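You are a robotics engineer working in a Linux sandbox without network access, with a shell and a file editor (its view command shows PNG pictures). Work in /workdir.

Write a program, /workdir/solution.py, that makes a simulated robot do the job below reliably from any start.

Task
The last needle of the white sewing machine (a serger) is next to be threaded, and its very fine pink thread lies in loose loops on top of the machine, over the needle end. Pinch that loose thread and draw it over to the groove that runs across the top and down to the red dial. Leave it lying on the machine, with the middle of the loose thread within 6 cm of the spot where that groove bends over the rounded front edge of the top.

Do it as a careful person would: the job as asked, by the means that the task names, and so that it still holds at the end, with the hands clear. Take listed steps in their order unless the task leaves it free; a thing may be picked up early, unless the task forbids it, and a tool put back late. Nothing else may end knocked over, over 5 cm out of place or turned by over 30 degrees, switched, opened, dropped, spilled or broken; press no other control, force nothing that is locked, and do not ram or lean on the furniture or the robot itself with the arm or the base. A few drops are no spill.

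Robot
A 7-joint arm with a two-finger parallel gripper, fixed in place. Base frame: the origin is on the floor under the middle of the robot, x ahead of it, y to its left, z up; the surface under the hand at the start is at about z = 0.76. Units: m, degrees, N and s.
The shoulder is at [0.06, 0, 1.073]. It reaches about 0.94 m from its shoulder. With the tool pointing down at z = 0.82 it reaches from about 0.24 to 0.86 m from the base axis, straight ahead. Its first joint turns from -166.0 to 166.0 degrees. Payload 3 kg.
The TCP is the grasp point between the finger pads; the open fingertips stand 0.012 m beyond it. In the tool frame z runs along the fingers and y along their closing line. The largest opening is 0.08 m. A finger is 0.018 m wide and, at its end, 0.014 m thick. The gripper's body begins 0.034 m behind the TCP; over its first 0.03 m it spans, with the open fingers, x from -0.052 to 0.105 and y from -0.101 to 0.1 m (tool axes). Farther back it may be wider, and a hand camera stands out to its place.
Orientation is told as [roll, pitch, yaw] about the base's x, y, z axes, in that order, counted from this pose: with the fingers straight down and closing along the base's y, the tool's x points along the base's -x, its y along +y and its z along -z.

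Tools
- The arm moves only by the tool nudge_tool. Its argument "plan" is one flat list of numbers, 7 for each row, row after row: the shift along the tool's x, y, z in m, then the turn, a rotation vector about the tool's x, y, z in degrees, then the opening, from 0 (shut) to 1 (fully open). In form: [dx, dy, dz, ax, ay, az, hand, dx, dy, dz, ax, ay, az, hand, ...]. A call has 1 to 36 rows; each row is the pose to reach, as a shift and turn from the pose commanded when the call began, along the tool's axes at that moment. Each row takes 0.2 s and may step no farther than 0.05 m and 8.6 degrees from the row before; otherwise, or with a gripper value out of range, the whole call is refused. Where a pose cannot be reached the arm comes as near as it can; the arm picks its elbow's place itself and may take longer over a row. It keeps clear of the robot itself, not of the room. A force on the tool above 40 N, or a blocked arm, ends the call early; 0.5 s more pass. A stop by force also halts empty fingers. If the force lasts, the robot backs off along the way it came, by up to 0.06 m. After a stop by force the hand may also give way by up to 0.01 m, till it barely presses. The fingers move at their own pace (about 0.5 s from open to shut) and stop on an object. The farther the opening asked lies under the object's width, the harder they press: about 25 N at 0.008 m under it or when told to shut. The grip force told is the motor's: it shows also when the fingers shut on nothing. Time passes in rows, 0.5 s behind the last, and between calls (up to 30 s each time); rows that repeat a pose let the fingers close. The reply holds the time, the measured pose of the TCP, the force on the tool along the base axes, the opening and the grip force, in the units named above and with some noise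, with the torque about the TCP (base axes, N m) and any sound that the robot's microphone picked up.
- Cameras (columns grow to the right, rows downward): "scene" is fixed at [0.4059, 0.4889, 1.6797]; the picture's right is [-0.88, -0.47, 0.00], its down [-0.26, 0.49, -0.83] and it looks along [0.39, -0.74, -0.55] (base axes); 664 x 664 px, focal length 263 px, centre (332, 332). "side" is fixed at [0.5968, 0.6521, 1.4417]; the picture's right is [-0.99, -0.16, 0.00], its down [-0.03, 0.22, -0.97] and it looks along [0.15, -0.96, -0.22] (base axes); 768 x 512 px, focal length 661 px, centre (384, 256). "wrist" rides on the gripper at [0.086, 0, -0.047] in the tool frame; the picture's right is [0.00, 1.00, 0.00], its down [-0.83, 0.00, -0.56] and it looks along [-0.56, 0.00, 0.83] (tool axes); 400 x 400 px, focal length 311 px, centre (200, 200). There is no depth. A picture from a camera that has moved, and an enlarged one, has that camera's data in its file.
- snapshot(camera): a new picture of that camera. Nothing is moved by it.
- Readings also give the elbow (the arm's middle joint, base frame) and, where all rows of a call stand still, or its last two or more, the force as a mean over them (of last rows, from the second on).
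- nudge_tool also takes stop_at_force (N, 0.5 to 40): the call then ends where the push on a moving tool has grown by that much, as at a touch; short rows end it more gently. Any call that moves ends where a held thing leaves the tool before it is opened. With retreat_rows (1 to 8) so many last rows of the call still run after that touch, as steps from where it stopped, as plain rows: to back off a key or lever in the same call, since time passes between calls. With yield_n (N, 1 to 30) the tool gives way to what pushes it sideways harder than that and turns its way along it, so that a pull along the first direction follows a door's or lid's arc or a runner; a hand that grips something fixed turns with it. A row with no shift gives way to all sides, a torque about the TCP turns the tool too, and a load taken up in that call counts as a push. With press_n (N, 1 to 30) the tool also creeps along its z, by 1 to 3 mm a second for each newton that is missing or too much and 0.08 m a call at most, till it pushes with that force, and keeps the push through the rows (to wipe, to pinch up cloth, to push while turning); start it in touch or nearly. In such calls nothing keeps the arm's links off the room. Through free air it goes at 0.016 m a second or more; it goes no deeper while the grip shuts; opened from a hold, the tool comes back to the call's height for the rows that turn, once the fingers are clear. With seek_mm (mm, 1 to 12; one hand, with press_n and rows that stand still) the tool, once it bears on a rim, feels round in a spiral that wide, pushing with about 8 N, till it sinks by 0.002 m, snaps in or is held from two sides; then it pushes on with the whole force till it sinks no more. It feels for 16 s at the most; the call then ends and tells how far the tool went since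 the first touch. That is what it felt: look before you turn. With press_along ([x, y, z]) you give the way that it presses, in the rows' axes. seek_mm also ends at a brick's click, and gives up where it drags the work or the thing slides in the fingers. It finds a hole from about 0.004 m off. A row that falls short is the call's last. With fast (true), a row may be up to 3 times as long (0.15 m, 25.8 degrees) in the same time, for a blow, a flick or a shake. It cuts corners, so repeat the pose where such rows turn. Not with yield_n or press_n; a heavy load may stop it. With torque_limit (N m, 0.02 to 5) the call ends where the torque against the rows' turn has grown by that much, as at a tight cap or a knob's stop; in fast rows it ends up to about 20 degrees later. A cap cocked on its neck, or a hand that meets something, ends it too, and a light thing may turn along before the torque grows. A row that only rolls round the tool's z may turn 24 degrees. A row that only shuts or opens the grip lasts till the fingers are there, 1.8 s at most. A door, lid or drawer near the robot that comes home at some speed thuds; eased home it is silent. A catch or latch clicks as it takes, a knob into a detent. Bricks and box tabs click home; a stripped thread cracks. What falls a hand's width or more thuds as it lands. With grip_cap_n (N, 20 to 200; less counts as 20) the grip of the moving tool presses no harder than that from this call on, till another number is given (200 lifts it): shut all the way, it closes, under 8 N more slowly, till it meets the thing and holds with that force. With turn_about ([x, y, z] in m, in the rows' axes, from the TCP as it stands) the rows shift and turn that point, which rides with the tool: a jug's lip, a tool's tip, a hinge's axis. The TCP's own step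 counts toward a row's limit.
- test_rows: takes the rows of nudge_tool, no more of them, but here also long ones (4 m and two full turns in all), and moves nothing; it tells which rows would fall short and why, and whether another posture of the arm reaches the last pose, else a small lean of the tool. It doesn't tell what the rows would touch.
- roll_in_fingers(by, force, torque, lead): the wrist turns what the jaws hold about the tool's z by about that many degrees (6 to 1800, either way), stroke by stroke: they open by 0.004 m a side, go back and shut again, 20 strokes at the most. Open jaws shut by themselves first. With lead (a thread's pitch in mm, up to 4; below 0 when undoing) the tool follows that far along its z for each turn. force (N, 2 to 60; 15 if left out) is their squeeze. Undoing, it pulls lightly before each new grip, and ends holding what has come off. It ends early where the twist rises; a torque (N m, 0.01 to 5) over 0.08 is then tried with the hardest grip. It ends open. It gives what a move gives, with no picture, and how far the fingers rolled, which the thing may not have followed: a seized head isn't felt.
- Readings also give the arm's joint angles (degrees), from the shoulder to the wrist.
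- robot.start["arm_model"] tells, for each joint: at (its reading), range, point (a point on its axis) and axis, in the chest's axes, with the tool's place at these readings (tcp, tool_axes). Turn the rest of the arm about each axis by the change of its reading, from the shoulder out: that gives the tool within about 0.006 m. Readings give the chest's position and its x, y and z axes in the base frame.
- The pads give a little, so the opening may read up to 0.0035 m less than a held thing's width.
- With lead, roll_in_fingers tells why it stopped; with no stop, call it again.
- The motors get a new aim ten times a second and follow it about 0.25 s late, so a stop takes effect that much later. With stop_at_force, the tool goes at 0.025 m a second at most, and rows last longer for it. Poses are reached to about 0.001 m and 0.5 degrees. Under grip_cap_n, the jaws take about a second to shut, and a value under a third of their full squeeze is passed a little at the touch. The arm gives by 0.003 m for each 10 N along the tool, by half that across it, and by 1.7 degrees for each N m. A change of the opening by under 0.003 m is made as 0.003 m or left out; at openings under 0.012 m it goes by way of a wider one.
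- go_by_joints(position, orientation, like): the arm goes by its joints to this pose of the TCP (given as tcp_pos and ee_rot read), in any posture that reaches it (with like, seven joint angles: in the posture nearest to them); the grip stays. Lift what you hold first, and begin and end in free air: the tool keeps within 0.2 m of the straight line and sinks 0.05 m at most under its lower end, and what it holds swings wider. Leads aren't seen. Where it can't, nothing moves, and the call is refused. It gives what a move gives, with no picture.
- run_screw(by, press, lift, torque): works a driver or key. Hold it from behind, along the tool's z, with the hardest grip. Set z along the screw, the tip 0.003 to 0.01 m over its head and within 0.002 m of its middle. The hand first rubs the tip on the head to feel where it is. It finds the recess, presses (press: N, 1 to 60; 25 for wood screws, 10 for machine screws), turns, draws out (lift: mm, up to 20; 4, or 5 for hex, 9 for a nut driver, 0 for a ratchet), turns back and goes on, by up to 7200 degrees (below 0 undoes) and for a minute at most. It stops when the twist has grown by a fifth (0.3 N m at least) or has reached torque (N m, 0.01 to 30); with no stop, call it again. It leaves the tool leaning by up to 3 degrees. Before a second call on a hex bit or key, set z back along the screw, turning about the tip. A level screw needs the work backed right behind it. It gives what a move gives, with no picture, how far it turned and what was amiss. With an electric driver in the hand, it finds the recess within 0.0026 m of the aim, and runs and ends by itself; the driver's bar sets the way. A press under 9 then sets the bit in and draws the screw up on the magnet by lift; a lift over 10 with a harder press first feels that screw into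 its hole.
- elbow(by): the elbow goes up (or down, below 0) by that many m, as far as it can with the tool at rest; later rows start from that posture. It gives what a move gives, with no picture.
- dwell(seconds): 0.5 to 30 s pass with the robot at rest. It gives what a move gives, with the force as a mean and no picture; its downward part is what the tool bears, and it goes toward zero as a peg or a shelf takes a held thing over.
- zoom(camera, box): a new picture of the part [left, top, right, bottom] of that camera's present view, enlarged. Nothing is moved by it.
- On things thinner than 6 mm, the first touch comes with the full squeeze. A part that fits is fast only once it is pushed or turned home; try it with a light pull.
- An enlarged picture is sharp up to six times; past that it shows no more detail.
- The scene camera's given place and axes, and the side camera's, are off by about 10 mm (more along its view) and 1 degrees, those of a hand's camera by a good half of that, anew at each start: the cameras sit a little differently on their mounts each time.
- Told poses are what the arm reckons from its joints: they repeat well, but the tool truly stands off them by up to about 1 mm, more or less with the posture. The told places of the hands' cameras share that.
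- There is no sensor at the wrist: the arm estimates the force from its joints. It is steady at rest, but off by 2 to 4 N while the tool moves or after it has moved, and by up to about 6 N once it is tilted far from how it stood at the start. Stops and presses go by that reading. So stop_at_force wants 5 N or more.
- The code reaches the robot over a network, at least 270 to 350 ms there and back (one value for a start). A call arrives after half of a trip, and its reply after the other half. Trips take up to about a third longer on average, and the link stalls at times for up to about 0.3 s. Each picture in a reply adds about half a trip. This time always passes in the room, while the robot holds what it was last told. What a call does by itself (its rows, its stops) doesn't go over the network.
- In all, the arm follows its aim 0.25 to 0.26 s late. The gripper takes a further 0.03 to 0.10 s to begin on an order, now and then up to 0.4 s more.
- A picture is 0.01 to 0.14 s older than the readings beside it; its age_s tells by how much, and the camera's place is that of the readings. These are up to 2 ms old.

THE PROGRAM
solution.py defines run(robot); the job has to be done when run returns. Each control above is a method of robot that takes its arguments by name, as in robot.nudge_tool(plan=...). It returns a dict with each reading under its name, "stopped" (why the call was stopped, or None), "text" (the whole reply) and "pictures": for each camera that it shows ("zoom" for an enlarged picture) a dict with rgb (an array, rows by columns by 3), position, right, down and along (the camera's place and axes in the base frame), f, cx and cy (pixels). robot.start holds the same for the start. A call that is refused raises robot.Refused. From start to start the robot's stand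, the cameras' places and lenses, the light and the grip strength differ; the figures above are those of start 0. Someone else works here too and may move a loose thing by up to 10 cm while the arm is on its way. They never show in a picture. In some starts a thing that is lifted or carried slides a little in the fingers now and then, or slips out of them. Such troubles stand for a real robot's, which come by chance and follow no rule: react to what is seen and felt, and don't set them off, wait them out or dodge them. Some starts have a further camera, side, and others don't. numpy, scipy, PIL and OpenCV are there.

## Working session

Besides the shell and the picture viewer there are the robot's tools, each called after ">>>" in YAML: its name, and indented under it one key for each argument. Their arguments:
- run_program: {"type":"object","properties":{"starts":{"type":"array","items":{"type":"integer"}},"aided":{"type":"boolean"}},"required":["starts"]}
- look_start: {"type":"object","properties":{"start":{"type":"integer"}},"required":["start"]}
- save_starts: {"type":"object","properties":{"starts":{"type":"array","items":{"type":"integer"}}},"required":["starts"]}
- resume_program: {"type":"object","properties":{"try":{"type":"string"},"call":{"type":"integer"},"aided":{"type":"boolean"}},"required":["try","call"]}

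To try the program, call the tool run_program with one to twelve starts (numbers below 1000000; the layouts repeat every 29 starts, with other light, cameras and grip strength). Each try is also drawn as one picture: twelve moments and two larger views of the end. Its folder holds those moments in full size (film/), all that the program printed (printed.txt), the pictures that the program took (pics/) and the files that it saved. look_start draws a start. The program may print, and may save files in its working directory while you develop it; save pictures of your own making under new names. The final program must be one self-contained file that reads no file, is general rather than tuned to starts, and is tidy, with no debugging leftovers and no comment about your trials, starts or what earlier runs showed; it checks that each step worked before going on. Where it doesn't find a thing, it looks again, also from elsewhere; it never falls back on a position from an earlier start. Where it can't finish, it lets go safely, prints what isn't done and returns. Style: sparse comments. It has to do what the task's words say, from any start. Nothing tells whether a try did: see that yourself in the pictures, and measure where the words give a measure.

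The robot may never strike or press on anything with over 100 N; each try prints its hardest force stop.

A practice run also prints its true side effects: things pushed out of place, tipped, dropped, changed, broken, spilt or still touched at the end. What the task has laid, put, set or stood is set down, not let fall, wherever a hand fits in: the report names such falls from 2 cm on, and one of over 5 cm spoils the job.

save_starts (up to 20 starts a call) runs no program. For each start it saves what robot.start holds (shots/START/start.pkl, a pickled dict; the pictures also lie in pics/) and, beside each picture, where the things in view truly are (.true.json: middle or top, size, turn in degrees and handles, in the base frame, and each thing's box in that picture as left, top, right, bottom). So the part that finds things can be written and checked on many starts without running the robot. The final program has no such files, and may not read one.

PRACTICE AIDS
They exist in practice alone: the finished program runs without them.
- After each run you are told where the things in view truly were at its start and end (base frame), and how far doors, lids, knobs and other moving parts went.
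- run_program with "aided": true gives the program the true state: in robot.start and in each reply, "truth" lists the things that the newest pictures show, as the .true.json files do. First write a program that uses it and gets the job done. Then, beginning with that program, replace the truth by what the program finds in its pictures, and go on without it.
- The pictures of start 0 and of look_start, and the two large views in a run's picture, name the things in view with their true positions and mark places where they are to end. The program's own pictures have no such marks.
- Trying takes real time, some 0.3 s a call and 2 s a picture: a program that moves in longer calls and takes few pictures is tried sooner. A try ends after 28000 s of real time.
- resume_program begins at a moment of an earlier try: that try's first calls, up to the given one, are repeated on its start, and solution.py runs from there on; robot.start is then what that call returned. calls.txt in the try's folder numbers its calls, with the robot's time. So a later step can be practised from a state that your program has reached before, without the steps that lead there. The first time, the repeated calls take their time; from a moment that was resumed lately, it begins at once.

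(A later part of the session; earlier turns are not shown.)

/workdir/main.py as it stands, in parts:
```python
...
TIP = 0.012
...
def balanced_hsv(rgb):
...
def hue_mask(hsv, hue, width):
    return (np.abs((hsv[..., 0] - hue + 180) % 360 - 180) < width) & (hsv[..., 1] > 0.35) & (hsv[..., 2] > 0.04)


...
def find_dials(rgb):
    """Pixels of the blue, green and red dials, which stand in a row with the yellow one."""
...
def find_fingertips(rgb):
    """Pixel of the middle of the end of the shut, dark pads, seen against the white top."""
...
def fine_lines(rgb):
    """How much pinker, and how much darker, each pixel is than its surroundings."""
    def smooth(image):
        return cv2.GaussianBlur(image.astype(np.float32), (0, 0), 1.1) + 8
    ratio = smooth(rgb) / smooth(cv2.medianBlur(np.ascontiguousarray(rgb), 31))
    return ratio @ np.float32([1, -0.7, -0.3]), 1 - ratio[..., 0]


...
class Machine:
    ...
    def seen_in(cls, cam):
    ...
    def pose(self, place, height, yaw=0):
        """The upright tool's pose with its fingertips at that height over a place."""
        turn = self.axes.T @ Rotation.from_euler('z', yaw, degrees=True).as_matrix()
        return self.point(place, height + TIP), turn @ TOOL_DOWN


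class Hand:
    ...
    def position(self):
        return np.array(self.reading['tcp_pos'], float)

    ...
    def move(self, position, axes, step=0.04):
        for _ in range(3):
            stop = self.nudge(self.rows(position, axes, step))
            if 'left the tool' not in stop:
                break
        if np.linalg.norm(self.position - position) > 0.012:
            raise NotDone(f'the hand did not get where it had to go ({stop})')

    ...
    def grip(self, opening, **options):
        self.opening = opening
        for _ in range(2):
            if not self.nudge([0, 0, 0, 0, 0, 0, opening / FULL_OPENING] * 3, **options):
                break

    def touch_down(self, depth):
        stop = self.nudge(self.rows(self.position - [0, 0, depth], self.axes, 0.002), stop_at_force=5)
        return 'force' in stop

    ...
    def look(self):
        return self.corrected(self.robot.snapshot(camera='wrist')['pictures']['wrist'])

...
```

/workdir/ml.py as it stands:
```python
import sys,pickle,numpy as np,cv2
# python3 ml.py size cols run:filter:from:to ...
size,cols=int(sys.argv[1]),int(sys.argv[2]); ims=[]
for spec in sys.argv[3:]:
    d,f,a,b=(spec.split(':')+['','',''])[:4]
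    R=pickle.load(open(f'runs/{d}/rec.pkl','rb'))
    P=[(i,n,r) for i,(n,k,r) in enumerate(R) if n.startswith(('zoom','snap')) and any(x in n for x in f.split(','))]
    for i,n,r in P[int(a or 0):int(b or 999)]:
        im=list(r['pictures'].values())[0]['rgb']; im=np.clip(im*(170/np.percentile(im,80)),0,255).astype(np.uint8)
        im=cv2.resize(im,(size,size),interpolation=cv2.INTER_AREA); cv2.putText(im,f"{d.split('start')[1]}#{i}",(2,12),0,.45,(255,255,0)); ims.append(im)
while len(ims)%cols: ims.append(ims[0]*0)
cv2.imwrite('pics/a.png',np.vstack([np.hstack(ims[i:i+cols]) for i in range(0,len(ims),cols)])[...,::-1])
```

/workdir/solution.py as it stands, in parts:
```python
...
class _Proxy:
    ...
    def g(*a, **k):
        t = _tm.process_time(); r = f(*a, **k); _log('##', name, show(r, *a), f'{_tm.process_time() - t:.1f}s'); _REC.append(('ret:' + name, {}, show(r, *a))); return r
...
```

View /workdir/pics/a.png

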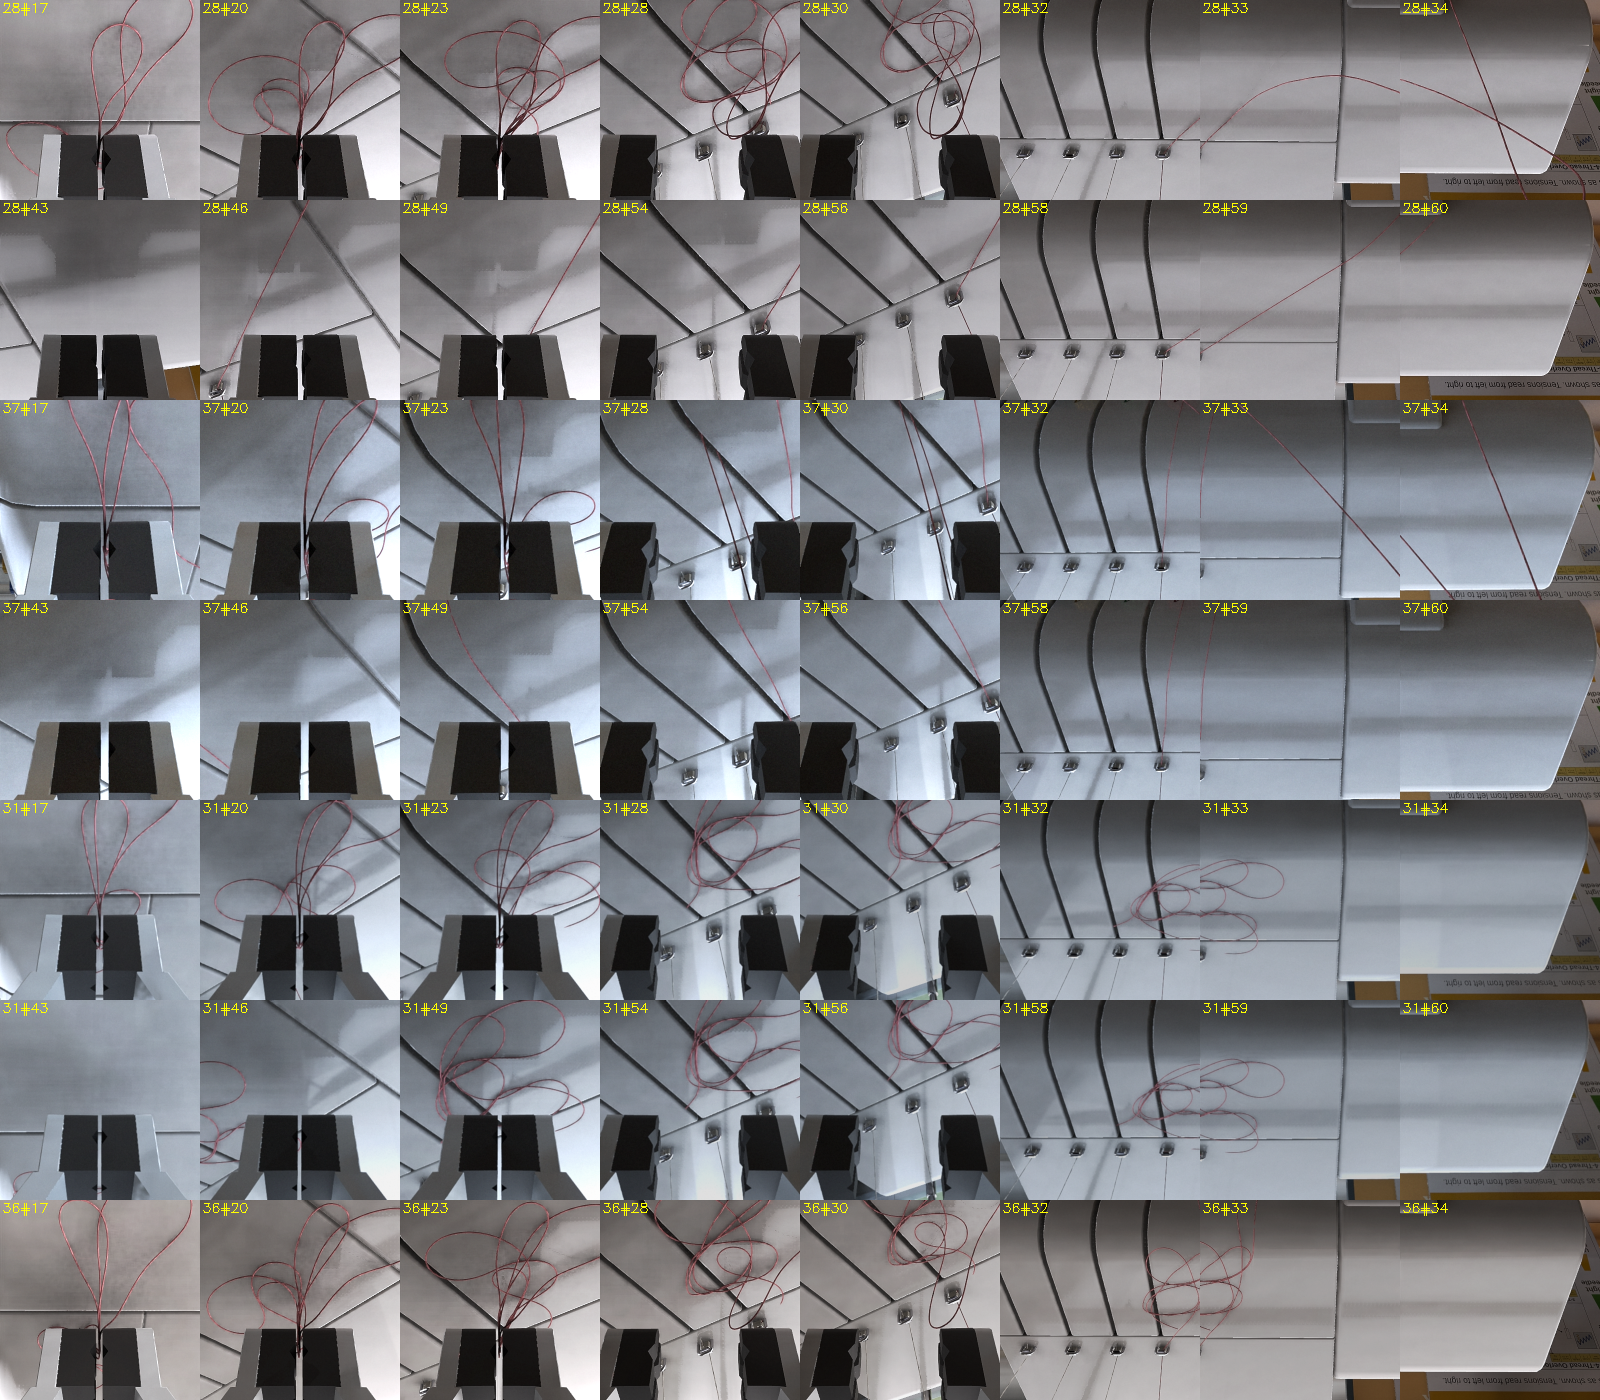

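```bash
cd /workdir && python3 ml.py 400 4 017_start37:calib:0:1 017_start37:let_go:0:2 017_start28:let_go:1:2; for s in 28 37 36; do grep -E "grip|draw_over|let_go" runs/017_start$s/log.txt | head -8 | cut -c1-170 | sed 's/nudge<//; s/<run//'; done; grep "##" runs/017_start37/log.txt | head -2
```

```text
grip<pinch_thread<g 21.7 [0.762, 0.0785, 1.0865] [0.0, 0.0, -90.2] F [0.4, 1.4, 4.6] op 0.0 29.5 [([0.763, 0.058, 1.075], 1.078)] 
move<draw_over 23.8 [0.7596, 0.0537, 1.1023] [0.0, 0.0, -90.7] F [0.7, -0.5, -0.4] op 0.002 0.1 [([0.76, 0.041, 1.08], 1.092)] 
move<draw_over 26.9 [0.7551, 0.0131, 1.1045] [-0.1, 0.1, -46.2] F [0.8, 0.8, 0.6] op 0.002 0.1 [([0.755, 0.013, 1.08], 1.095)] 
move<draw_over 29.6 [0.7517, -0.0216, 1.1042] [0.3, -0.1, -35.7] F [0.9, 0.7, 1.0] op 0.002 0.1 [([0.752, -0.012, 1.08], 1.094)] 
move<draw_over 32.2 [0.7498, -0.0394, 1.0932] [-0.1, 0.1, -35.8] F [0.2, 0.2, 2.1] op 0.002 0.1 [([0.751, -0.024, 1.076], 1.083)] 
grip<let_go 33.9 [0.7498, -0.0392, 1.0928] [-0.1, 0.1, -35.8] F [-0.4, -0.2, 2.0] op 0.024 0.0 [([0.752, -0.022, 1.075], 1.081)] 
move<rise<let_go 35.3 [0.7495, -0.0392, 1.1126] [-0.1, 0.1, -35.8] F [-0.6, 0.2, 0.4] op 0.024 0.1 [([0.752, -0.022, 1.078], 1.101)] 
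move<rise<let_go 37.1 [0.7499, -0.0389, 1.1279] [-0.1, 0.0, -35.8] F [0.8, -1.9, 0.2] op 0.024 0.0 [([0.751, -0.024, 1.083], 1.116)] 
grip<pinch_thread<g 21.5 [0.7476, 0.0737, 1.0869] [0.0, -0.1, -90.4] F [-0.7, -1.2, 6.0] op 0.002 0.1 [([0.758, 0.064, 1.077], 1.095)] 
move<draw_over 23.3 [0.7459, 0.0508, 1.1019] [0.0, 0.4, -90.0] F [-0.6, -2.0, 0.1] op 0.002 0.1 [([0.756, 0.049, 1.083], 1.11)] 
move<draw_over 26.2 [0.739, 0.0118, 1.1049] [0.0, -0.1, -46.4] F [1.8, -0.5, -2.4] op 0.002 0.0 [([0.75, 0.024, 1.084], 1.113)] 
move<draw_over 28.8 [0.7359, -0.0215, 1.105] [0.0, 0.0, -35.3] F [1.1, -2.3, -1.8] op 0.002 0.1 [([0.74, -0.006, 1.082], 1.113)] 
move<draw_over 31.4 [0.7339, -0.0396, 1.0927] [0.0, 0.0, -35.4] F [1.6, -0.7, -0.3] op 0.002 0.0 [([0.734, -0.027, 1.072], 1.102)] 
grip<let_go 33.0 [0.7339, -0.0393, 1.0927] [0.0, 0.0, -35.3] F [1.7, -0.4, -0.4] op 0.0241 0.2 [([0.716, -0.027, 1.029], 1.101)] 
move<rise<let_go 34.5 [0.7339, -0.0396, 1.1124] [0.0, 0.0, -35.3] F [2.8, 0.5, -1.1] op 0.0241 0.0 [([0.719, -0.026, 1.037], 1.121)] 
move<rise<let_go 36.3 [0.7337, -0.0397, 1.1274] [0.0, 0.0, -35.3] F [0.4, -1.7, -3.4] op 0.0241 0.0 [([0.721, -0.027, 1.045], 1.136)] 
grip<pinch_thread<g 20.0 [0.7645, 0.1226, 1.0867] [0.0, 0.0, -89.6] F [-1.3, -1.2, 6.0] op 0.0022 0.1 [([0.763, 0.107, 1.075], 1.078)] 
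move<draw_over 21.8 [0.7625, 0.1002, 1.1026] [0.0, 0.0, -89.6] F [0.5, 0.1, -1.0] op 0.002 0.0 [([0.762, 0.09, 1.079], 1.091)] 
move<draw_over 24.9 [0.7578, 0.0611, 1.104] [0.1, 0.0, -46.0] F [-0.4, 0.2, 0.7] op 0.002 0.1 [([0.755, 0.063, 1.079], 1.093)] 
move<draw_over 27.5 [0.7533, 0.028, 1.1054] [-0.1, -0.4, -34.9] F [0.1, 0.4, 0.2] op 0.002 0.0 [([0.75, 0.038, 1.08], 1.094)] 
move<draw_over 30.0 [0.7503, 0.0121, 1.0913] [0.1, 0.1, -34.9] F [0.6, 0.0, 0.6] op 0.002 0.0 [([0.748, 0.029, 1.076], 1.081)] 
grip<let_go 31.7 [0.7506, 0.0121, 1.092] [0.1, 0.1, -34.9] F [0.7, -0.5, 0.3] op 0.0241 0.0 [([0.749, 0.03, 1.075], 1.081)] 
move<rise<let_go 33.2 [0.7508, 0.0119, 1.1118] [0.1, 0.1, -34.9] F [0.4, -0.3, -1.3] op 0.0241 0.1 [([0.749, 0.029, 1.077], 1.1)] 
move<rise<let_go 35.0 [0.7506, 0.012, 1.127] [0.1, 0.1, -34.9] F [-0.4, -0.7, -1.9] op 0.0241 0.1 [([0.748, 0.028, 1.079], 1.115)] 
## find_machine ([0.6747, -0.0232, 1.0845], [0.005, 1.0, 0.0], [-0.0052, -0.0033, -0.0036]) 0.2s
## survey (284, [0.7489, 0.0552, 1.0845], [0.7116, -0.0346, 1.0845], 0.0972) 0.1s
```

View /workdir/pics/a.png

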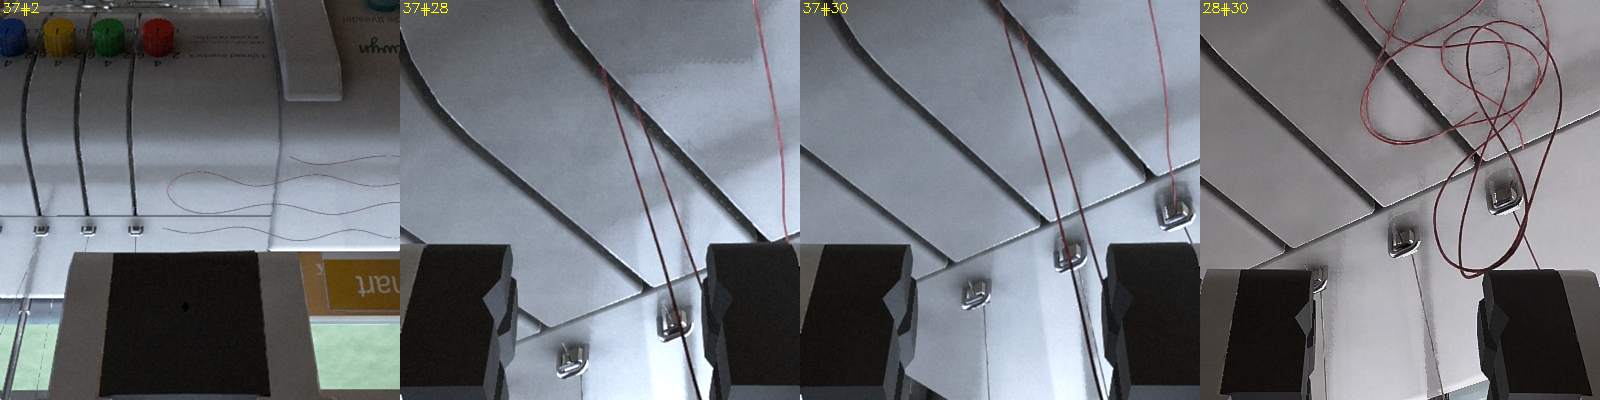

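```bash
cd /workdir && for d in runs/017*; do grep -E "touch_down|grip<pinch" $d/log.txt | head -2 | awk -v d=${d##*t} '{printf "%s t=%s z=%s op=%s gf=%s | ", d,$2,$5,$14,$15} END{print ""}'; done; python3 - <<'E'
import pickle,numpy as np,cv2
from main import *
R=pickle.load(open('runs/017_start37/rec.pkl','rb'))
c0=R[2][2]['pictures']['zoom']; c=R[3][2]['pictures']['zoom']
print(find_fingertips(c0['rgb']), find_dials(c['rgb']), Machine.seen_in(c).origin)
hsv=balanced_hsv(c['rgb']); m=np.zeros_like(c['rgb'])
for k,b in enumerate(((355,18),(125,40),(222,30))): m[...,k]=255*hue_mask(hsv,*b)
R2=pickle.load(open('runs/017_start31/rec.pkl','rb'))
ims=[c['rgb'],m]
for i in (33,34):
    p=fine_lines(R2[i][2]['pictures']['zoom']['rgb'])[0]; print(np.median(np.abs(p))); ims.append(np.repeat(np.clip(p/0.06*255,0,255).astype(np.uint8)[...,None],3,-1))
cv2.imwrite('pics/a.png',np.hstack(ims)[...,::-1])
E
```

```text
26 t=16.0 z=1.0869] op=0.0798 gf=0.1 | 26 t=20.5 z=1.0867] op=0.0015 gf=3.5 | 
27 t=16.6 z=1.0873] op=0.0795 gf=0.1 | 27 t=20.8 z=1.0875] op=0.0019 gf=0.9 | 
28 t=16.7 z=1.0864] op=0.08 gf=0.1 | 28 t=21.7 z=1.0865] op=0.0 gf=29.5 | 
29 t=16.6 z=1.0862] op=0.08 gf=0.1 | 29 t=21.7 z=1.0868] op=0.002 gf=1.5 | 
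30 t=16.0 z=1.0863] op=0.08 gf=0.0 | 30 t=18.4 z=1.0863] op=0.0016 gf=0.7 | 
31 t=16.2 z=1.0869] op=0.0798 gf=0.0 | 31 t=20.5 z=1.0867] op=0.0022 gf=0.5 | 
32 t=15.7 z=1.0888] op=0.08 gf=0.1 | 32 t=20.4 z=1.0886] op=0.0 gf=25.7 | 
33 t=15.2 z=1.0866] op=0.0801 gf=0.1 | 33 t=19.8 z=1.0868] op=0.0017 gf=2.4 | 
34 t=15.8 z=1.0866] op=0.0799 gf=0.1 | 34 t=20.3 z=1.0867] op=0.0017 gf=1.7 | 
35 t=17.2 z=1.0863] op=0.0799 gf=0.1 | 35 t=20.8 z=1.0865] op=0.0019 gf=0.0 | 
36 t=15.8 z=1.0869] op=0.0801 gf=0.0 | 36 t=20.0 z=1.0867] op=0.0022 gf=0.1 | 
37 t=16.9 z=1.087] op=0.0799 gf=0.1 | 37 t=21.5 z=1.0869] op=0.002 gf=0.1 | 
[186.31734167 254.        ] (array([117.05016538, 189.12458655]), array([246.07223159, 189.73889826]), array([310.14739288, 189.56504904])) [ 0.67988642 -0.02647344  1.08807627]
0.0023229567
0.0023538857
```

View /workdir/pics/a.png

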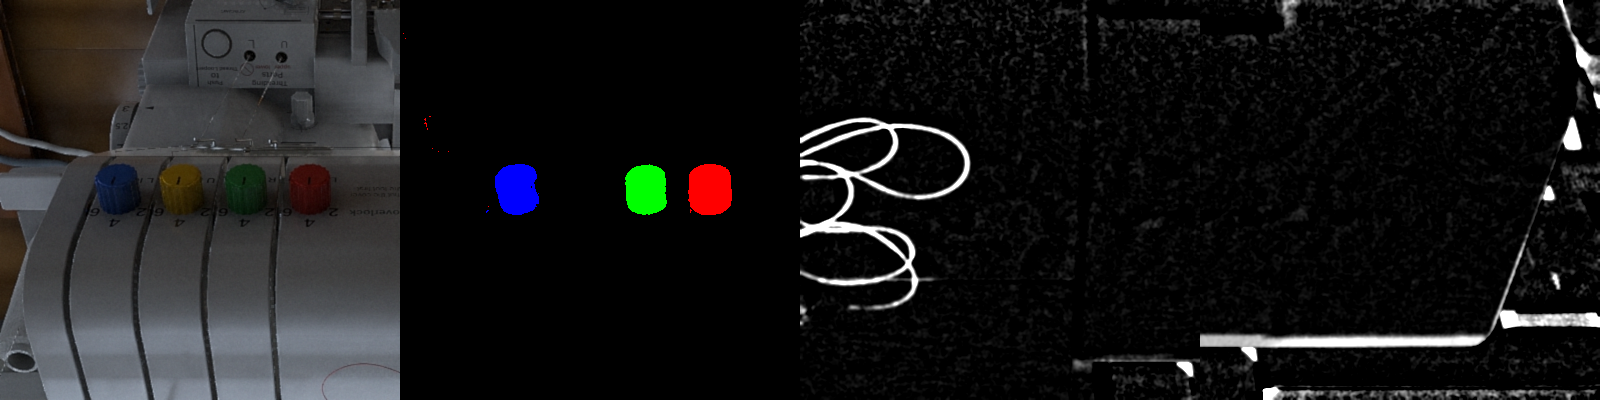

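```bash
cd /workdir && cat > e11.py <<'E'


import json
VAR = {'A1.64': [(0.00164, 5)], 'B2.3': [(0.0023, 5)], 'C5.5-2.0': [(0.0055, 5), (0.002, 3)], 'D3.0': [(0.003, 5)]}
REC = ['pin', 'gentle', 'sidepin', 'stamp']
def run(robot):
    def thing(r, n): return [t for t in r['truth'] if t['name'] == n][0]
    h = Hand(robot)
    m = Machine(np.array(thing(robot.start, 'serger')['centre']) + [-0.105, 0.03, 0.0697], [0, 1])
    k0 = int(abs(robot.start['tcp_pos'][1]) * 1e4); nrec = k0
    h.move(*m.pose((0.03, 0.11), 0.08, -90)); robot.zoom(camera='wrist', box=[0, 0, 400, 400])
    def th():
        t = thing(h.reading, 'pink thread'); return np.array(t['centre']) - m.origin, t['top_z'] - m.origin[2]
    def touch(p, yaw=-90):
        h.move(*m.pose(p, 0.007, yaw), 0.015); h.touch_down(0.013)
    res = []
    try:
        for k in range(12):
            name = list(VAR)[(k0 + k) % len(VAR)]
            c0, _ = th(); p = np.array([0.071, float(np.clip(c0[1] + 0.02, 0.085, 0.12))])
            h.opening = 0.08; h.move(*m.pose(p, 0.014, -90), 0.02); touch(p)
            rec = dict(v=name, k=k, tz=round(h.position[2] - m.origin[2] - TIP, 4), g=[], rec=[]); res.append(rec)
            for o, f in VAR[name]:
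                h.grip(o, press_n=f, grip_cap_n=20); rec['g'].append((h.reading['opening'], h.reading['grasp_force']))
            rec['top0'] = round(th()[1], 3)
            h.move(*m.pose(p + (0, -0.022), 0.018, -90), 0.006); rec['g'].append((h.reading['opening'], h.reading['grasp_force']))
            rec['top1'] = round(th()[1], 3)
            h.move(*m.pose((0.068, 0.03), 0.018, -45), 0.006); h.move(*m.pose((0.066, -0.005), 0.018, -35), 0.006)
            c, t = th(); rec['far'] = (round(c[1], 3), round(t, 3))
            if t < 0.012:
                h.move(*m.pose((0.066, 0.06), 0.018, -90), 0.02)
            else:
                h.move(*m.pose((0.07, 0.06), 0.018, -90), 0.008)
            q = np.array([0.071, 0.125])
            h.move(*m.pose(q - (0, 0.015), 0.018, -90), 0.008); rec['back'] = round(th()[1], 3)
            h.move(*m.pose(q, 0.006, -90), 0.004); h.grip(0.024)
            def stuck():
                h.opening = 0.024; h.move(*m.pose(q, 0.024, -90), 0.01); h.grip(0.024); return bool(th()[1] > 0.017)
            st = rec['stuck'] = stuck()
            if st: robot.zoom(camera='wrist', box=[100, 200, 300, 400])
            while st and len(rec['rec']) < 8:
                r = REC[nrec % len(REC)]; nrec += 1
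                if r == 'pin':
                    h.grip(0.005); touch(q); h.grip(0.04, press_n=8)
                if r == 'gentle':
                    h.move(*m.pose(q, 0.008, -90), 0.01); h.grip(0.00164); h.grip(0.024)
                if r == 'sidepin':
                    h.grip(0.005); h.move(*m.pose(q, 0.018, -50), 0.01); touch(q - (0.012, 0), -50); h.grip(0.04, press_n=8)
                if r == 'stamp':
                    touch(q); h.grip(0.024, press_n=15)
                st = stuck(); rec['rec'].append((r, not st))
            c, t = th(); rec['c'] = list(np.round(c, 3))
            if st or abs(c[0] - 0.071) > 0.025 or c[2] < -0.003 or c[1] < 0.05: break
    except NotDone as e:
        res.append(dict(v='err', e=str(e)))
    json.dump(res, open('res.json', 'w'))
    h.move(*m.pose((0.0, 0.12), 0.1, -90)); h.move(*m.pose((-0.3, 0.25), 0.25, -120))
    robot.zoom(camera='wrist', box=[0, 0, 40, 40])
E
cat main.py e11.py > solution.py
cat > tab2.py <<'E'
import sys,glob,json,collections,numpy as np
T=[]
for p in sys.argv[1:]:
  for f in sorted(glob.glob(p+'/res.json')):
    for r in json.load(open(f)): r['run']=f.split('/')[1]; T.append(r)
for v in sorted({r['v'] for r in T}):
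    R=[r for r in T if r['v']==v and 'stuck' in r]
    if not R: print([r for r in T if r['v']==v]); continue
    print(v,'n',len(R),'lifted',sum(r['top1']>0.01 for r in R),'far',sum(r['far'][1]>0.012 for r in R),'back',sum(r['back']>0.012 for r in R),'stuck',sum(r['stuck'] for r in R),'full',sum(any(g[1]>12 for g in r['g']) for r in R),'v_far',np.round(np.percentile([r['far'][0] for r in R],[10,50,90]),3), 'ops',np.round(np.percentile([r['g'][-1][0]*1000 for r in R],[0,25,50,75,100]),1))
    for r in R:
        if r['stuck']: print('    ',r['run'],r['k'],r['tz'],r['g'],r['top0'],r['top1'],' '.join(a+'+'*b for a,b in r['rec']))
E
```

```text
(no output)
```

>>> run_program:
  starts: [38,39,40,41,42,43,44,45,46,47]
  aided: true

```text
start 38: the program ran to its end; ended at 349 s after 165 calls; force stops 0; side effects: none; picture: runs/018_start38/film.png
truly, at the start (base frame, m): pink thread middle [0.817, 0.005, 1.075]; serger middle [0.846, -0.102, 1.005], turned -90.0 degrees
truly, at the end (base frame, m): pink thread middle [0.818, 0.025, 1.075]; serger middle [0.846, -0.102, 1.005], turned -90.0 degrees
truly, parts that move: foot pressure dial turns from -60 (shut) to 60 (open) degrees: -0 at the start, -0 to -0 on the way, 0 at the end; red tension dial turns from -60 (shut) to 60 (open) degrees: -0 at the start, -0 to -0 on the way, 0 at the end; needle air button slides from 0 (shut) to 3 (open) mm: -0 at the start, -0 to -0 on the way, -0 at the end; green tension dial turns from -60 (shut) to 60 (open) degrees: -0 at the start, -0 to -0 on the way, 0 at the end; yellow tension dial turns from -60 (shut) to 60 (open) degrees: -0 at the start, -0 to -0 on the way, 0 at the end; blue tension dial turns from -60 (shut) to 60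 (open) degrees: -0 at the start, -0 to -0 on the way, 0 at the end; needle bar slides from 0 (shut) to 25 (open) mm: 0 at the start, 0 to 0 on the way, 0 at the end; presser foot slides from -1 (shut) to 5 (open) mm: -0 at the start, -0.9 to -0 on the way, -0.9 at the end

start 39: the program ran to its end; ended at 323 s after 164 calls; force stops 0; side effects: none; picture: runs/018_start39/film.png
truly, at the start (base frame, m): pink thread middle [0.767, 0.105, 1.075]; serger middle [0.796, -0.002, 1.005], turned -90.0 degrees
truly, at the end (base frame, m): pink thread middle [0.767, 0.139, 1.076]; serger middle [0.796, -0.002, 1.005], turned -90.0 degrees
truly, parts that move: foot pressure dial turns from -60 (shut) to 60 (open) degrees: -0 at the start, -0 to -0 on the way, 0 at the end; red tension dial turns from -60 (shut) to 60 (open) degrees: -0 at the start, -0 to -0 on the way, 0 at the end; needle air button slides from 0 (shut) to 3 (open) mm: -0 at the start, -0 to -0 on the way, -0 at the end; green tension dial turns from -60 (shut) to 60 (open) degrees: -0 at the start, -0 to -0 on the way, 0 at the end; yellow tension dial turns from -60 (shut) to 60 (open) degrees: -0 at the start, -0 to -0 on the way, 0 at the end; blue tension dial turns from -60 (shut) to 60 (open) degrees: -0 at the start, -0 to -0 on the way, 0 at the end; presser foot slides from -1 (shut) to 5 (open) mm: -0 at the start, -0.9 to -0 on the way, -0.9 at the end; looper fine-tuning knob turns from -90 (shut) to 50 (open) degrees: -0 at the start, -0 to -0 on the way, -0 at the end

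start 40: the program ran to its end; ended at 68 s after 32 calls; force stops 0; side effects: none; picture: runs/018_start40/film.png
truly, at the start (base frame, m): pink thread middle [0.767, 0.055, 1.075]; serger middle [0.796, -0.052, 1.005], turned -90.0 degrees; blue tension dial middle [0.691, -0.101, 1.026], turned to -0.0 degrees (shut -60.0, open 60.0); yellow tension dial middle [0.691, -0.075, 1.026], turned to -0.0 degrees (shut -60.0, open 60.0); green tension dial middle [0.691, -0.048, 1.026], turned to -0.0 degrees (shut -60.0, open 60.0)
truly, at the end (base frame, m): pink thread middle [0.77, 0.026, 1.075]; serger middle [0.796, -0.052, 1.005], turned -90.0 degrees
truly, parts that move: blue tension dial turns from -60 (shut) to 60 (open) degrees: -0 at the start, -0 to -0 on the way, -0 at the end; yellow tension dial turns from -60 (shut) to 60 (open) degrees: -0 at the start, -0 to -0 on the way, -0 at the end; green tension dial turns from -60 (shut) to 60 (open) degrees: -0 at the start, -0 to -0 on the way, -0 at the end; foot pressure dial turns from -60 (shut) to 60 (open) degrees: -0 at the start, -0 to -0 on the way, -0 at the end; red tension dial turns from -60 (shut) to 60 (open) degrees: -0 at the start, -0 to -0 on the way, -0 at the end; needle air button slides from 0 (shut) to 3 (open) mm: -0 at the start, -0 to -0 on the way, -0 at the end; presser foot slides from -1 (shut) to 5 (open) mm: -0 at the start, -0.2 to -0 on the way, -0.2 at the end; looper fine-tuning knob turns from -90 (shut) to 50 (open) degrees: -0 at the start, -0 to -0 on the way, 0 at the end

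start 41: the program ran to its end; ended at 378 s after 179 calls; force stops 0; side effects: none; picture: runs/018_start41/film.png
truly, at the start (base frame, m): pink thread middle [0.817, 0.005, 1.075]; serger middle [0.846, -0.102, 1.005], turned -90.0 degrees
truly, at the end (base frame, m): pink thread middle [0.81, -0.042, 1.075]; serger middle [0.846, -0.102, 1.005], turned -90.0 degrees
truly, parts that move: foot pressure dial turns from -60 (shut) to 60 (open) degrees: -0 at the start, -0 to -0 on the way, -0 at the end; red tension dial turns from -60 (shut) to 60 (open) degrees: -0 at the start, -0 to -0 on the way, 0 at the end; needle air button slides from 0 (shut) to 3 (open) mm: -0 at the start, -0 to -0 on the way, -0 at the end; green tension dial turns from -60 (shut) to 60 (open) degrees: -0 at the start, -0 to -0 on the way, 0 at the end; yellow tension dial turns from -60 (shut) to 60 (open) degrees: -0 at the start, -0 to -0 on the way, 0 at the end; blue tension dial turns from -60 (shut) to 60 (open) degrees: -0 at the start, -0 to -0 on the way, 0 at the end; presser foot slides from -1 (shut) to 5 (open) mm: -0 at the start, -1.1 to -0 on the way, -1.1 at the end; feed dog slides from -3 (shut) to 3 (open) mm: 0 at the start, 0 to 0 on the way, 0 at the end

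start 42: the program ran to its end; ended at 338 s after 164 calls; force stops 0; side effects: none; picture: runs/018_start42/film.png
truly, at the start (base frame, m): pink thread middle [0.767, 0.105, 1.075]; serger middle [0.796, -0.002, 1.005], turned -90.0 degrees
truly, at the end (base frame, m): pink thread middle [0.758, 0.068, 1.075]; serger middle [0.796, -0.002, 1.005], turned -90.0 degrees
truly, parts that move: foot pressure dial turns from -60 (shut) to 60 (open) degrees: -0 at the start, -0 to -0 on the way, -0 at the end; red tension dial turns from -60 (shut) to 60 (open) degrees: -0 at the start, -0 to -0 on the way, 0 at the end; needle air button slides from 0 (shut) to 3 (open) mm: -0 at the start, -0 to -0 on the way, -0 at the end; green tension dial turns from -60 (shut) to 60 (open) degrees: -0 at the start, -0 to -0 on the way, 0 at the end; yellow tension dial turns from -60 (shut) to 60 (open) degrees: -0 at the start, -0 to -0 on the way, 0 at the end; blue tension dial turns from -60 (shut) to 60 (open) degrees: -0 at the start, -0 to -0 on the way, 0 at the end; presser foot slides from -1 (shut) to 5 (open) mm: -0 at the start, -1 to -0 on the way, -1 at the end; feed dog slides from -3 (shut) to 3 (open) mm: 0 at the start, 0 to 0 on the way, 0 at the end

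start 43: the program ran to its end; ended at 400 s after 190 calls; force stops 0; side effects: none; picture: runs/018_start43/film.png
truly, at the start (base frame, m): pink thread middle [0.767, 0.055, 1.075]; serger middle [0.796, -0.052, 1.005], turned -90.0 degrees
truly, at the end (base frame, m): pink thread middle [0.769, 0.082, 1.075]; serger middle [0.796, -0.052, 1.005], turned -90.0 degrees
truly, parts that move: foot pressure dial turns from -60 (shut) to 60 (open) degrees: -0 at the start, -0 to -0 on the way, -0 at the end; red tension dial turns from -60 (shut) to 60 (open) degrees: -0 at the start, -0 to -0 on the way, -0 at the end; needle air button slides from 0 (shut) to 3 (open) mm: -0 at the start, -0 to -0 on the way, -0 at the end; green tension dial turns from -60 (shut) to 60 (open) degrees: -0 at the start, -0 to -0 on the way, -0 at the end; yellow tension dial turns from -60 (shut) to 60 (open) degrees: -0 at the start, -0 to -0 on the way, -0 at the end; blue tension dial turns from -60 (shut) to 60 (open) degrees: -0 at the start, -0 to -0 on the way, -0 at the end; presser foot slides from -1 (shut) to 5 (open) mm: -0 at the start, -1.1 to -0 on the way, -1.1 at the end; feed dog slides from -3 (shut) to 3 (open) mm: 0 at the start, 0 to 0 on the way, 0 at the end

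start 44: the program ran to its end; ended at 345 s after 165 calls; force stops 0; side effects: none; picture: runs/018_start44/film.png
truly, at the start (base frame, m): pink thread middle [0.817, 0.005, 1.075]; serger middle [0.846, -0.102, 1.005], turned -90.0 degrees
truly, at the end (base frame, m): pink thread middle [0.815, 0.029, 1.075]; serger middle [0.846, -0.102, 1.005], turned -90.0 degrees
truly, parts that move: foot pressure dial turns from -60 (shut) to 60 (open) degrees: -0 at the start, -0 to -0 on the way, 0 at the end; red tension dial turns from -60 (shut) to 60 (open) degrees: -0 at the start, -0 to -0 on the way, 0 at the end; needle air button slides from 0 (shut) to 3 (open) mm: -0 at the start, -0 to -0 on the way, -0 at the end; green tension dial turns from -60 (shut) to 60 (open) degrees: -0 at the start, -0 to -0 on the way, 0 at the end; yellow tension dial turns from -60 (shut) to 60 (open) degrees: -0 at the start, -0 to -0 on the way, 0 at the end; blue tension dial turns from -60 (shut) to 60 (open) degrees: -0 at the start, -0 to -0 on the way, 0 at the end; presser foot slides from -1 (shut) to 5 (open) mm: -0 at the start, -1 to -0 on the way, -1 at the end; looper fine-tuning knob turns from -90 (shut) to 50 (open) degrees: -0 at the start, -0 to -0 on the way, -0 at the end

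start 45: the program crashed; ended at 25 s after 11 calls; force stops 2, the hardest at 40 N; side effects: left thread is still touched; picture: runs/018_start45/film.png
truly, at the start (base frame, m): pink thread middle [0.767, 0.105, 1.075]; serger middle [0.796, -0.002, 1.005], turned -90.0 degrees
truly, at the end (base frame, m): pink thread middle [0.735, 0.094, 1.098]; serger middle [0.796, -0.002, 1.005], turned -90.0 degrees; red tension dial middle [0.691, 0.028, 1.026], turned to 0.0 degrees (shut -60.0, open 60.0); green tension dial middle [0.691, 0.002, 1.026], turned to 0.0 degrees (shut -60.0, open 60.0); foot pressure dial middle [0.758, 0.207, 1.018], turned to -0.0 degrees (shut -60.0, open 60.0); mast thread middle [0.862, 0.012, 1.158]; yellow tension dial middle [0.691, -0.025, 1.026], turned to 0.0 degrees (shut -60.0, open 60.0); mast thread middle [0.862, -0.033, 1.158]; blue tension dial middle [0.691, -0.051, 1.026], turned to 0.0 degrees (shut -60.0, open 60.0); mast thread middle [0.862, -0.079, 1.158]; feed thread middle [0.923, 0.01, 1.066]; presser foot middle [0.739, 0.114, 0.887], slid to -0.0001 (shut -0.001, open 0.005); feed thread middle [0.926, -0.055, 1.066]; mast thread middle [0.862, -0.125, 1.158]; feed thread middle [0.923, -0.12, 1.066]; stitch length dial middle [0.766, -0.087, 0.89], turned to 0.0 degrees (shut -60.0, open 60.0)
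truly, parts that move: foot pressure dial turns from -60 (shut) to 60 (open) degrees: -0 at the start, -0 to -0 on the way, -0 at the end; red tension dial turns from -60 (shut) to 60 (open) degrees: -0 at the start, -0 to -0 on the way, 0 at the end; needle air button slides from 0 (shut) to 3 (open) mm: -0 at the start, -0 to -0 on the way, -0 at the end; green tension dial turns from -60 (shut) to 60 (open) degrees: -0 at the start, -0 to -0 on the way, 0 at the end; yellow tension dial turns from -60 (shut) to 60 (open) degrees: -0 at the start, -0 to -0 on the way, 0 at the end; blue tension dial turns from -60 (shut) to 60 (open) degrees: -0 at the start, -0 to -0 on the way, 0 at the end; presser foot slides from -1 (shut) to 5 (open) mm: -0 at the start, -0.1 to -0 on the way, -0.1 at the end; looper fine-tuning knob turns from -90 (shut) to 50 (open) degrees: -0 at the start, -0 to -0 on the way, 0 at the end
Traceback (most recent call last):
  File "solution.py", line 438, in run
    h.move(*m.pose((0.0, 0.12), 0.1, -90)); h.move(*m.pose((-0.3, 0.25), 0.25, -120))
    ~~~~~~^^^^^^^^^^^^^^^^^^^^^^^^^^^^^^^^
  File "solution.py", line 201, in move
    raise NotDone(f'the hand did not get where it had to go ({stop})')
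<run_path>.NotDone: the hand did not get where it had to go (stopped in row 4: the force on the tool passed its limit at 40 N (the readings are from after the stop); the commanded pose is now the measured one)

start 46: the program ran to its end; ended at 366 s after 173 calls; force stops 0; side effects: none; picture: runs/018_start46/film.png
truly, at the start (base frame, m): pink thread middle [0.767, 0.055, 1.075]; serger middle [0.796, -0.052, 1.005], turned -90.0 degrees
truly, at the end (base frame, m): pink thread middle [0.765, 0.081, 1.075]; serger middle [0.796, -0.052, 1.005], turned -90.0 degrees
truly, parts that move: foot pressure dial turns from -60 (shut) to 60 (open) degrees: -0 at the start, -0 to -0 on the way, -0 at the end; red tension dial turns from -60 (shut) to 60 (open) degrees: -0 at the start, -0 to -0 on the way, 0 at the end; needle air button slides from 0 (shut) to 3 (open) mm: -0 at the start, -0 to -0 on the way, -0 at the end; green tension dial turns from -60 (shut) to 60 (open) degrees: -0 at the start, -0 to -0 on the way, 0 at the end; yellow tension dial turns from -60 (shut) to 60 (open) degrees: -0 at the start, -0 to -0 on the way, 0 at the end; blue tension dial turns from -60 (shut) to 60 (open) degrees: -0 at the start, -0 to -0 on the way, 0 at the end; presser foot slides from -1 (shut) to 5 (open) mm: -0 at the start, -1 to -0 on the way, -1 at the end; looper fine-tuning knob turns from -90 (shut) to 50 (open) degrees: -0 at the start, -0 to -0 on the way, -0 at the end

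start 47: the program ran to its end; ended at 369 s after 173 calls; force stops 0; side effects: none; picture: runs/018_start47/film.png
truly, at the start (base frame, m): pink thread middle [0.817, 0.005, 1.075]; serger middle [0.846, -0.102, 1.005], turned -90.0 degrees
truly, at the end (base frame, m): pink thread middle [0.815, 0.038, 1.075]; serger middle [0.846, -0.102, 1.005], turned -90.0 degrees
truly, parts that move: foot pressure dial turns from -60 (shut) to 60 (open) degrees: -0 at the start, -0 to -0 on the way, -0 at the end; red tension dial turns from -60 (shut) to 60 (open) degrees: -0 at the start, -0 to -0 on the way, 0 at the end; needle air button slides from 0 (shut) to 3 (open) mm: -0 at the start, -0 to -0 on the way, -0 at the end; green tension dial turns from -60 (shut) to 60 (open) degrees: -0 at the start, -0 to -0 on the way, 0 at the end; yellow tension dial turns from -60 (shut) to 60 (open) degrees: -0 at the start, -0 to -0 on the way, 0 at the end; blue tension dial turns from -60 (shut) to 60 (open) degrees: -0 at the start, -0 to -0 on the way, 0 at the end; presser foot slides from -1 (shut) to 5 (open) mm: -0 at the start, -1.1 to -0 on the way, -1.1 at the end; looper fine-tuning knob turns from -90 (shut) to 50 (open) degrees: -0 at the start, -0 to -0 on the way, 0 at the end
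```

```bash
cd /workdir; python3 tab2.py 'runs/018*'; cat runs/018_start45/res.json | cut -c1-500; python3 - <<'E'
import json,glob
for f in sorted(glob.glob('runs/018*/res.json')):
    r=json.load(open(f))[0]; print(r['v'],r['tz'],r['g'],r['top1'],r.get('far'),r.get('back'),r.get('stuck'))
E
```

```text
A1.64 n 24 lifted 24 far 24 back 24 stuck 2 full 2 v_far [-0.002  0.003  0.008] ops [1.6 1.8 1.8 2.1 2.2]
     018_start43 4 0.0007 [[0.0021, 0.0], [0.0021, 0.0]] 0.01 0.019 gentle+
     018_start47 2 0.0009 [[0.0022, 2.2], [0.0022, 1.8]] 0.009 0.019 sidepin+
B2.3 n 24 lifted 23 far 22 back 21 stuck 1 full 0 v_far [0.001 0.005 0.021] ops [1.7 2.  2.1 2.4 3. ]
     018_start41 3 0.0 [[0.0019, 0.0], [0.0021, 0.1]] 0.006 0.015 stamp+
C5.5-2.0 n 25 lifted 25 far 25 back 25 stuck 1 full 0 v_far [0.    0.003 0.007] ops [1.5 1.8 2.1 2.1 2.9]
     018_start41 0 0.0 [[0.0051, 0.1], [0.0021, 0.1], [0.0021, 0.0]] 0.003 0.016 sidepin+
D3.0 n 25 lifted 17 far 16 back 14 stuck 3 full 1 v_far [0.002 0.01  0.102] ops [2.1 2.2 2.5 3.2 3.6]
     018_start43 3 0.0008 [[0.0021, 0.1], [0.0021, 0.4]] 0.006 0.018 pin+
     018_start43 7 0.0008 [[0.0021, 0.6], [0.0021, 0.0]] 0.005 0.018 sidepin stamp+
     018_start46 7 0.0001 [[0.0018, 0.0], [0.0021, 0.0]] 0.004 0.016 pin+
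[{'v': 'err', 'e': 'the hand did not get where it had to go (stopped in row 10: the force on the tool passed its limit at 40 N (the readings are from after the stop); the commanded pose is now the measured one)', 'run': '018_start45'}]
[{"v": "A1.64", "k": 0, "tz": 0.0004, "g": [[0.0014, 4.1], [0.0014, 5.2]], "rec": [], "top0": 0.003, "top1": 0.016, "far": [0.006, 0.018]}, {"v": "err", "e": "the hand did not get where it had to go (stopped in row 10: the force on the tool passed its limit at 40 N (the readings are from after the stop); the commanded pose is now the measured one)"}]
D3.0 -0.001 [[0.003, 0.1], [0.0032, 0.1]] 0.003 [0.075, 0.003] 0.003 False
D3.0 -0.0005 [[0.0022, 0.1], [0.0023, 0.0]] 0.017 [0.002, 0.02] 0.003 False
C5.5-2.0 -0.0001 [[0.0047, 0.0], [0.0018, 0.0], [0.002, 0.0]] 0.019 [0.007, 0.019] 0.018 False
C5.5-2.0 0.0 [[0.0051, 0.1], [0.0021, 0.1], [0.0021, 0.0]] 0.016 [0.007, 0.017] 0.019 True
A1.64 0.0002 [[0.0016, 0.0], [0.0016, 0.7]] 0.017 [0.003, 0.019] 0.019 False
A1.64 0.0007 [[0.0018, 0.5], [0.0018, 0.1]] 0.019 [0.005, 0.022] 0.021 False
A1.64 -0.001 [[0.0018, 0.2], [0.0018, 0.5]] 0.017 [0.006, 0.018] 0.02 False
A1.64 0.0004 [[0.0014, 4.1], [0.0014, 5.2]] 0.016 [0.006, 0.018] None None
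A1.64 0.0001 [[0.0, 28.5], [0.0018, 0.0]] 0.017 [0.0, 0.02] 0.02 False
C5.5-2.0 0.0009 [[0.0057, 0.1], [0.0019, 0.1], [0.0019, 0.1]] 0.017 [0.007, 0.018] 0.019 False
```

```bash
cd /workdir && cat runs/018_start45/calls.txt | tr '\n' ';'; ls runs/018_start45/film; python3 - <<'E'
import cv2,glob,numpy as np
fs=sorted(glob.glob('runs/018_start45/film/*.png'))
for f in fs[-4:]: print(f,cv2.imread(f).shape)
E
```

```text
1 4.0 s nudge_tool;2 4.3 s zoom;3 6.1 s nudge_tool;4 7.2 s nudge_tool;5 9.3 s nudge_tool;6 14.3 s nudge_tool;7 16.2 s nudge_tool;8 18.7 s nudge_tool;9 20.7 s nudge_tool;10 23.4 s nudge_tool;11 24.9 s nudge_tool;00_0s.png
01_0s.png
02_6s.png
03_6s.png
04_6s.png
05_14s.png
06_14s.png
07_21s.png
08_21s.png
09_21s.png
10_25s.png
11_25s.png
runs/018_start45/film/08_21s.png (400, 640, 3)
runs/018_start45/film/09_21s.png (400, 640, 3)
runs/018_start45/film/10_25s.png (400, 640, 3)
runs/018_start45/film/11_25s.png (400, 640, 3)
```

View /workdir/runs/018_start45/film.png

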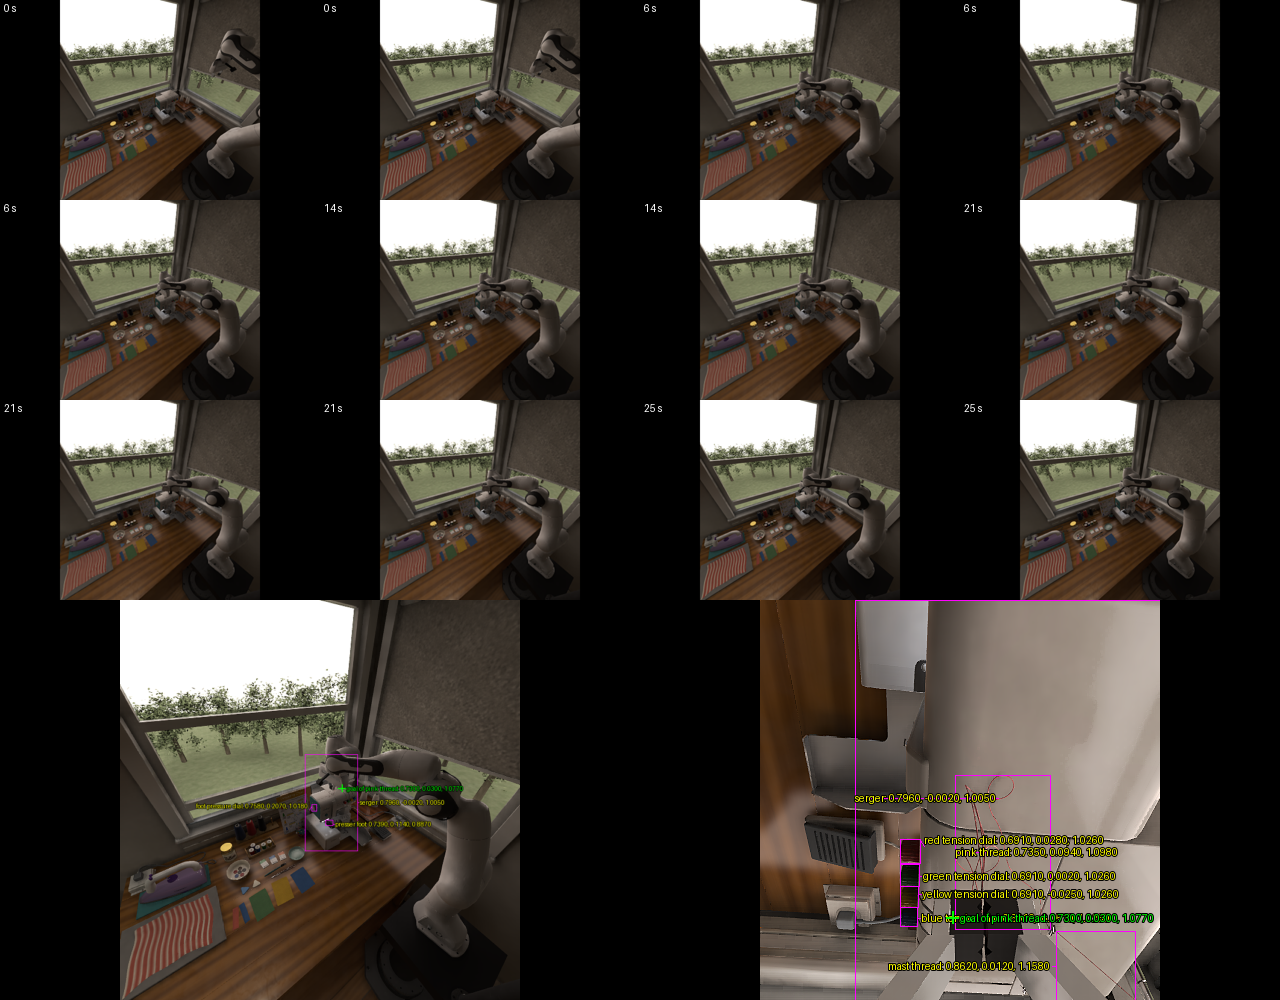

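```bash
cd /workdir && python3 - <<'E'
import cv2,glob,numpy as np
ims=[]
for d in sorted(glob.glob('runs/018*')):
    for f in sorted(glob.glob(d+'/pics/*zoom.png'))[1:-1]:
        im=cv2.imread(f); im=np.clip((im/np.percentile(im,85))**0.7*200,0,255).astype(np.uint8); ims.append(im[40:360])
while len(ims)%4: ims.append(ims[0]*0)
cv2.imwrite('pics/a.png',np.vstack([np.hstack(ims[i:i+4]) for i in range(0,len(ims),4)]))
E
```

```text
(no output)
```

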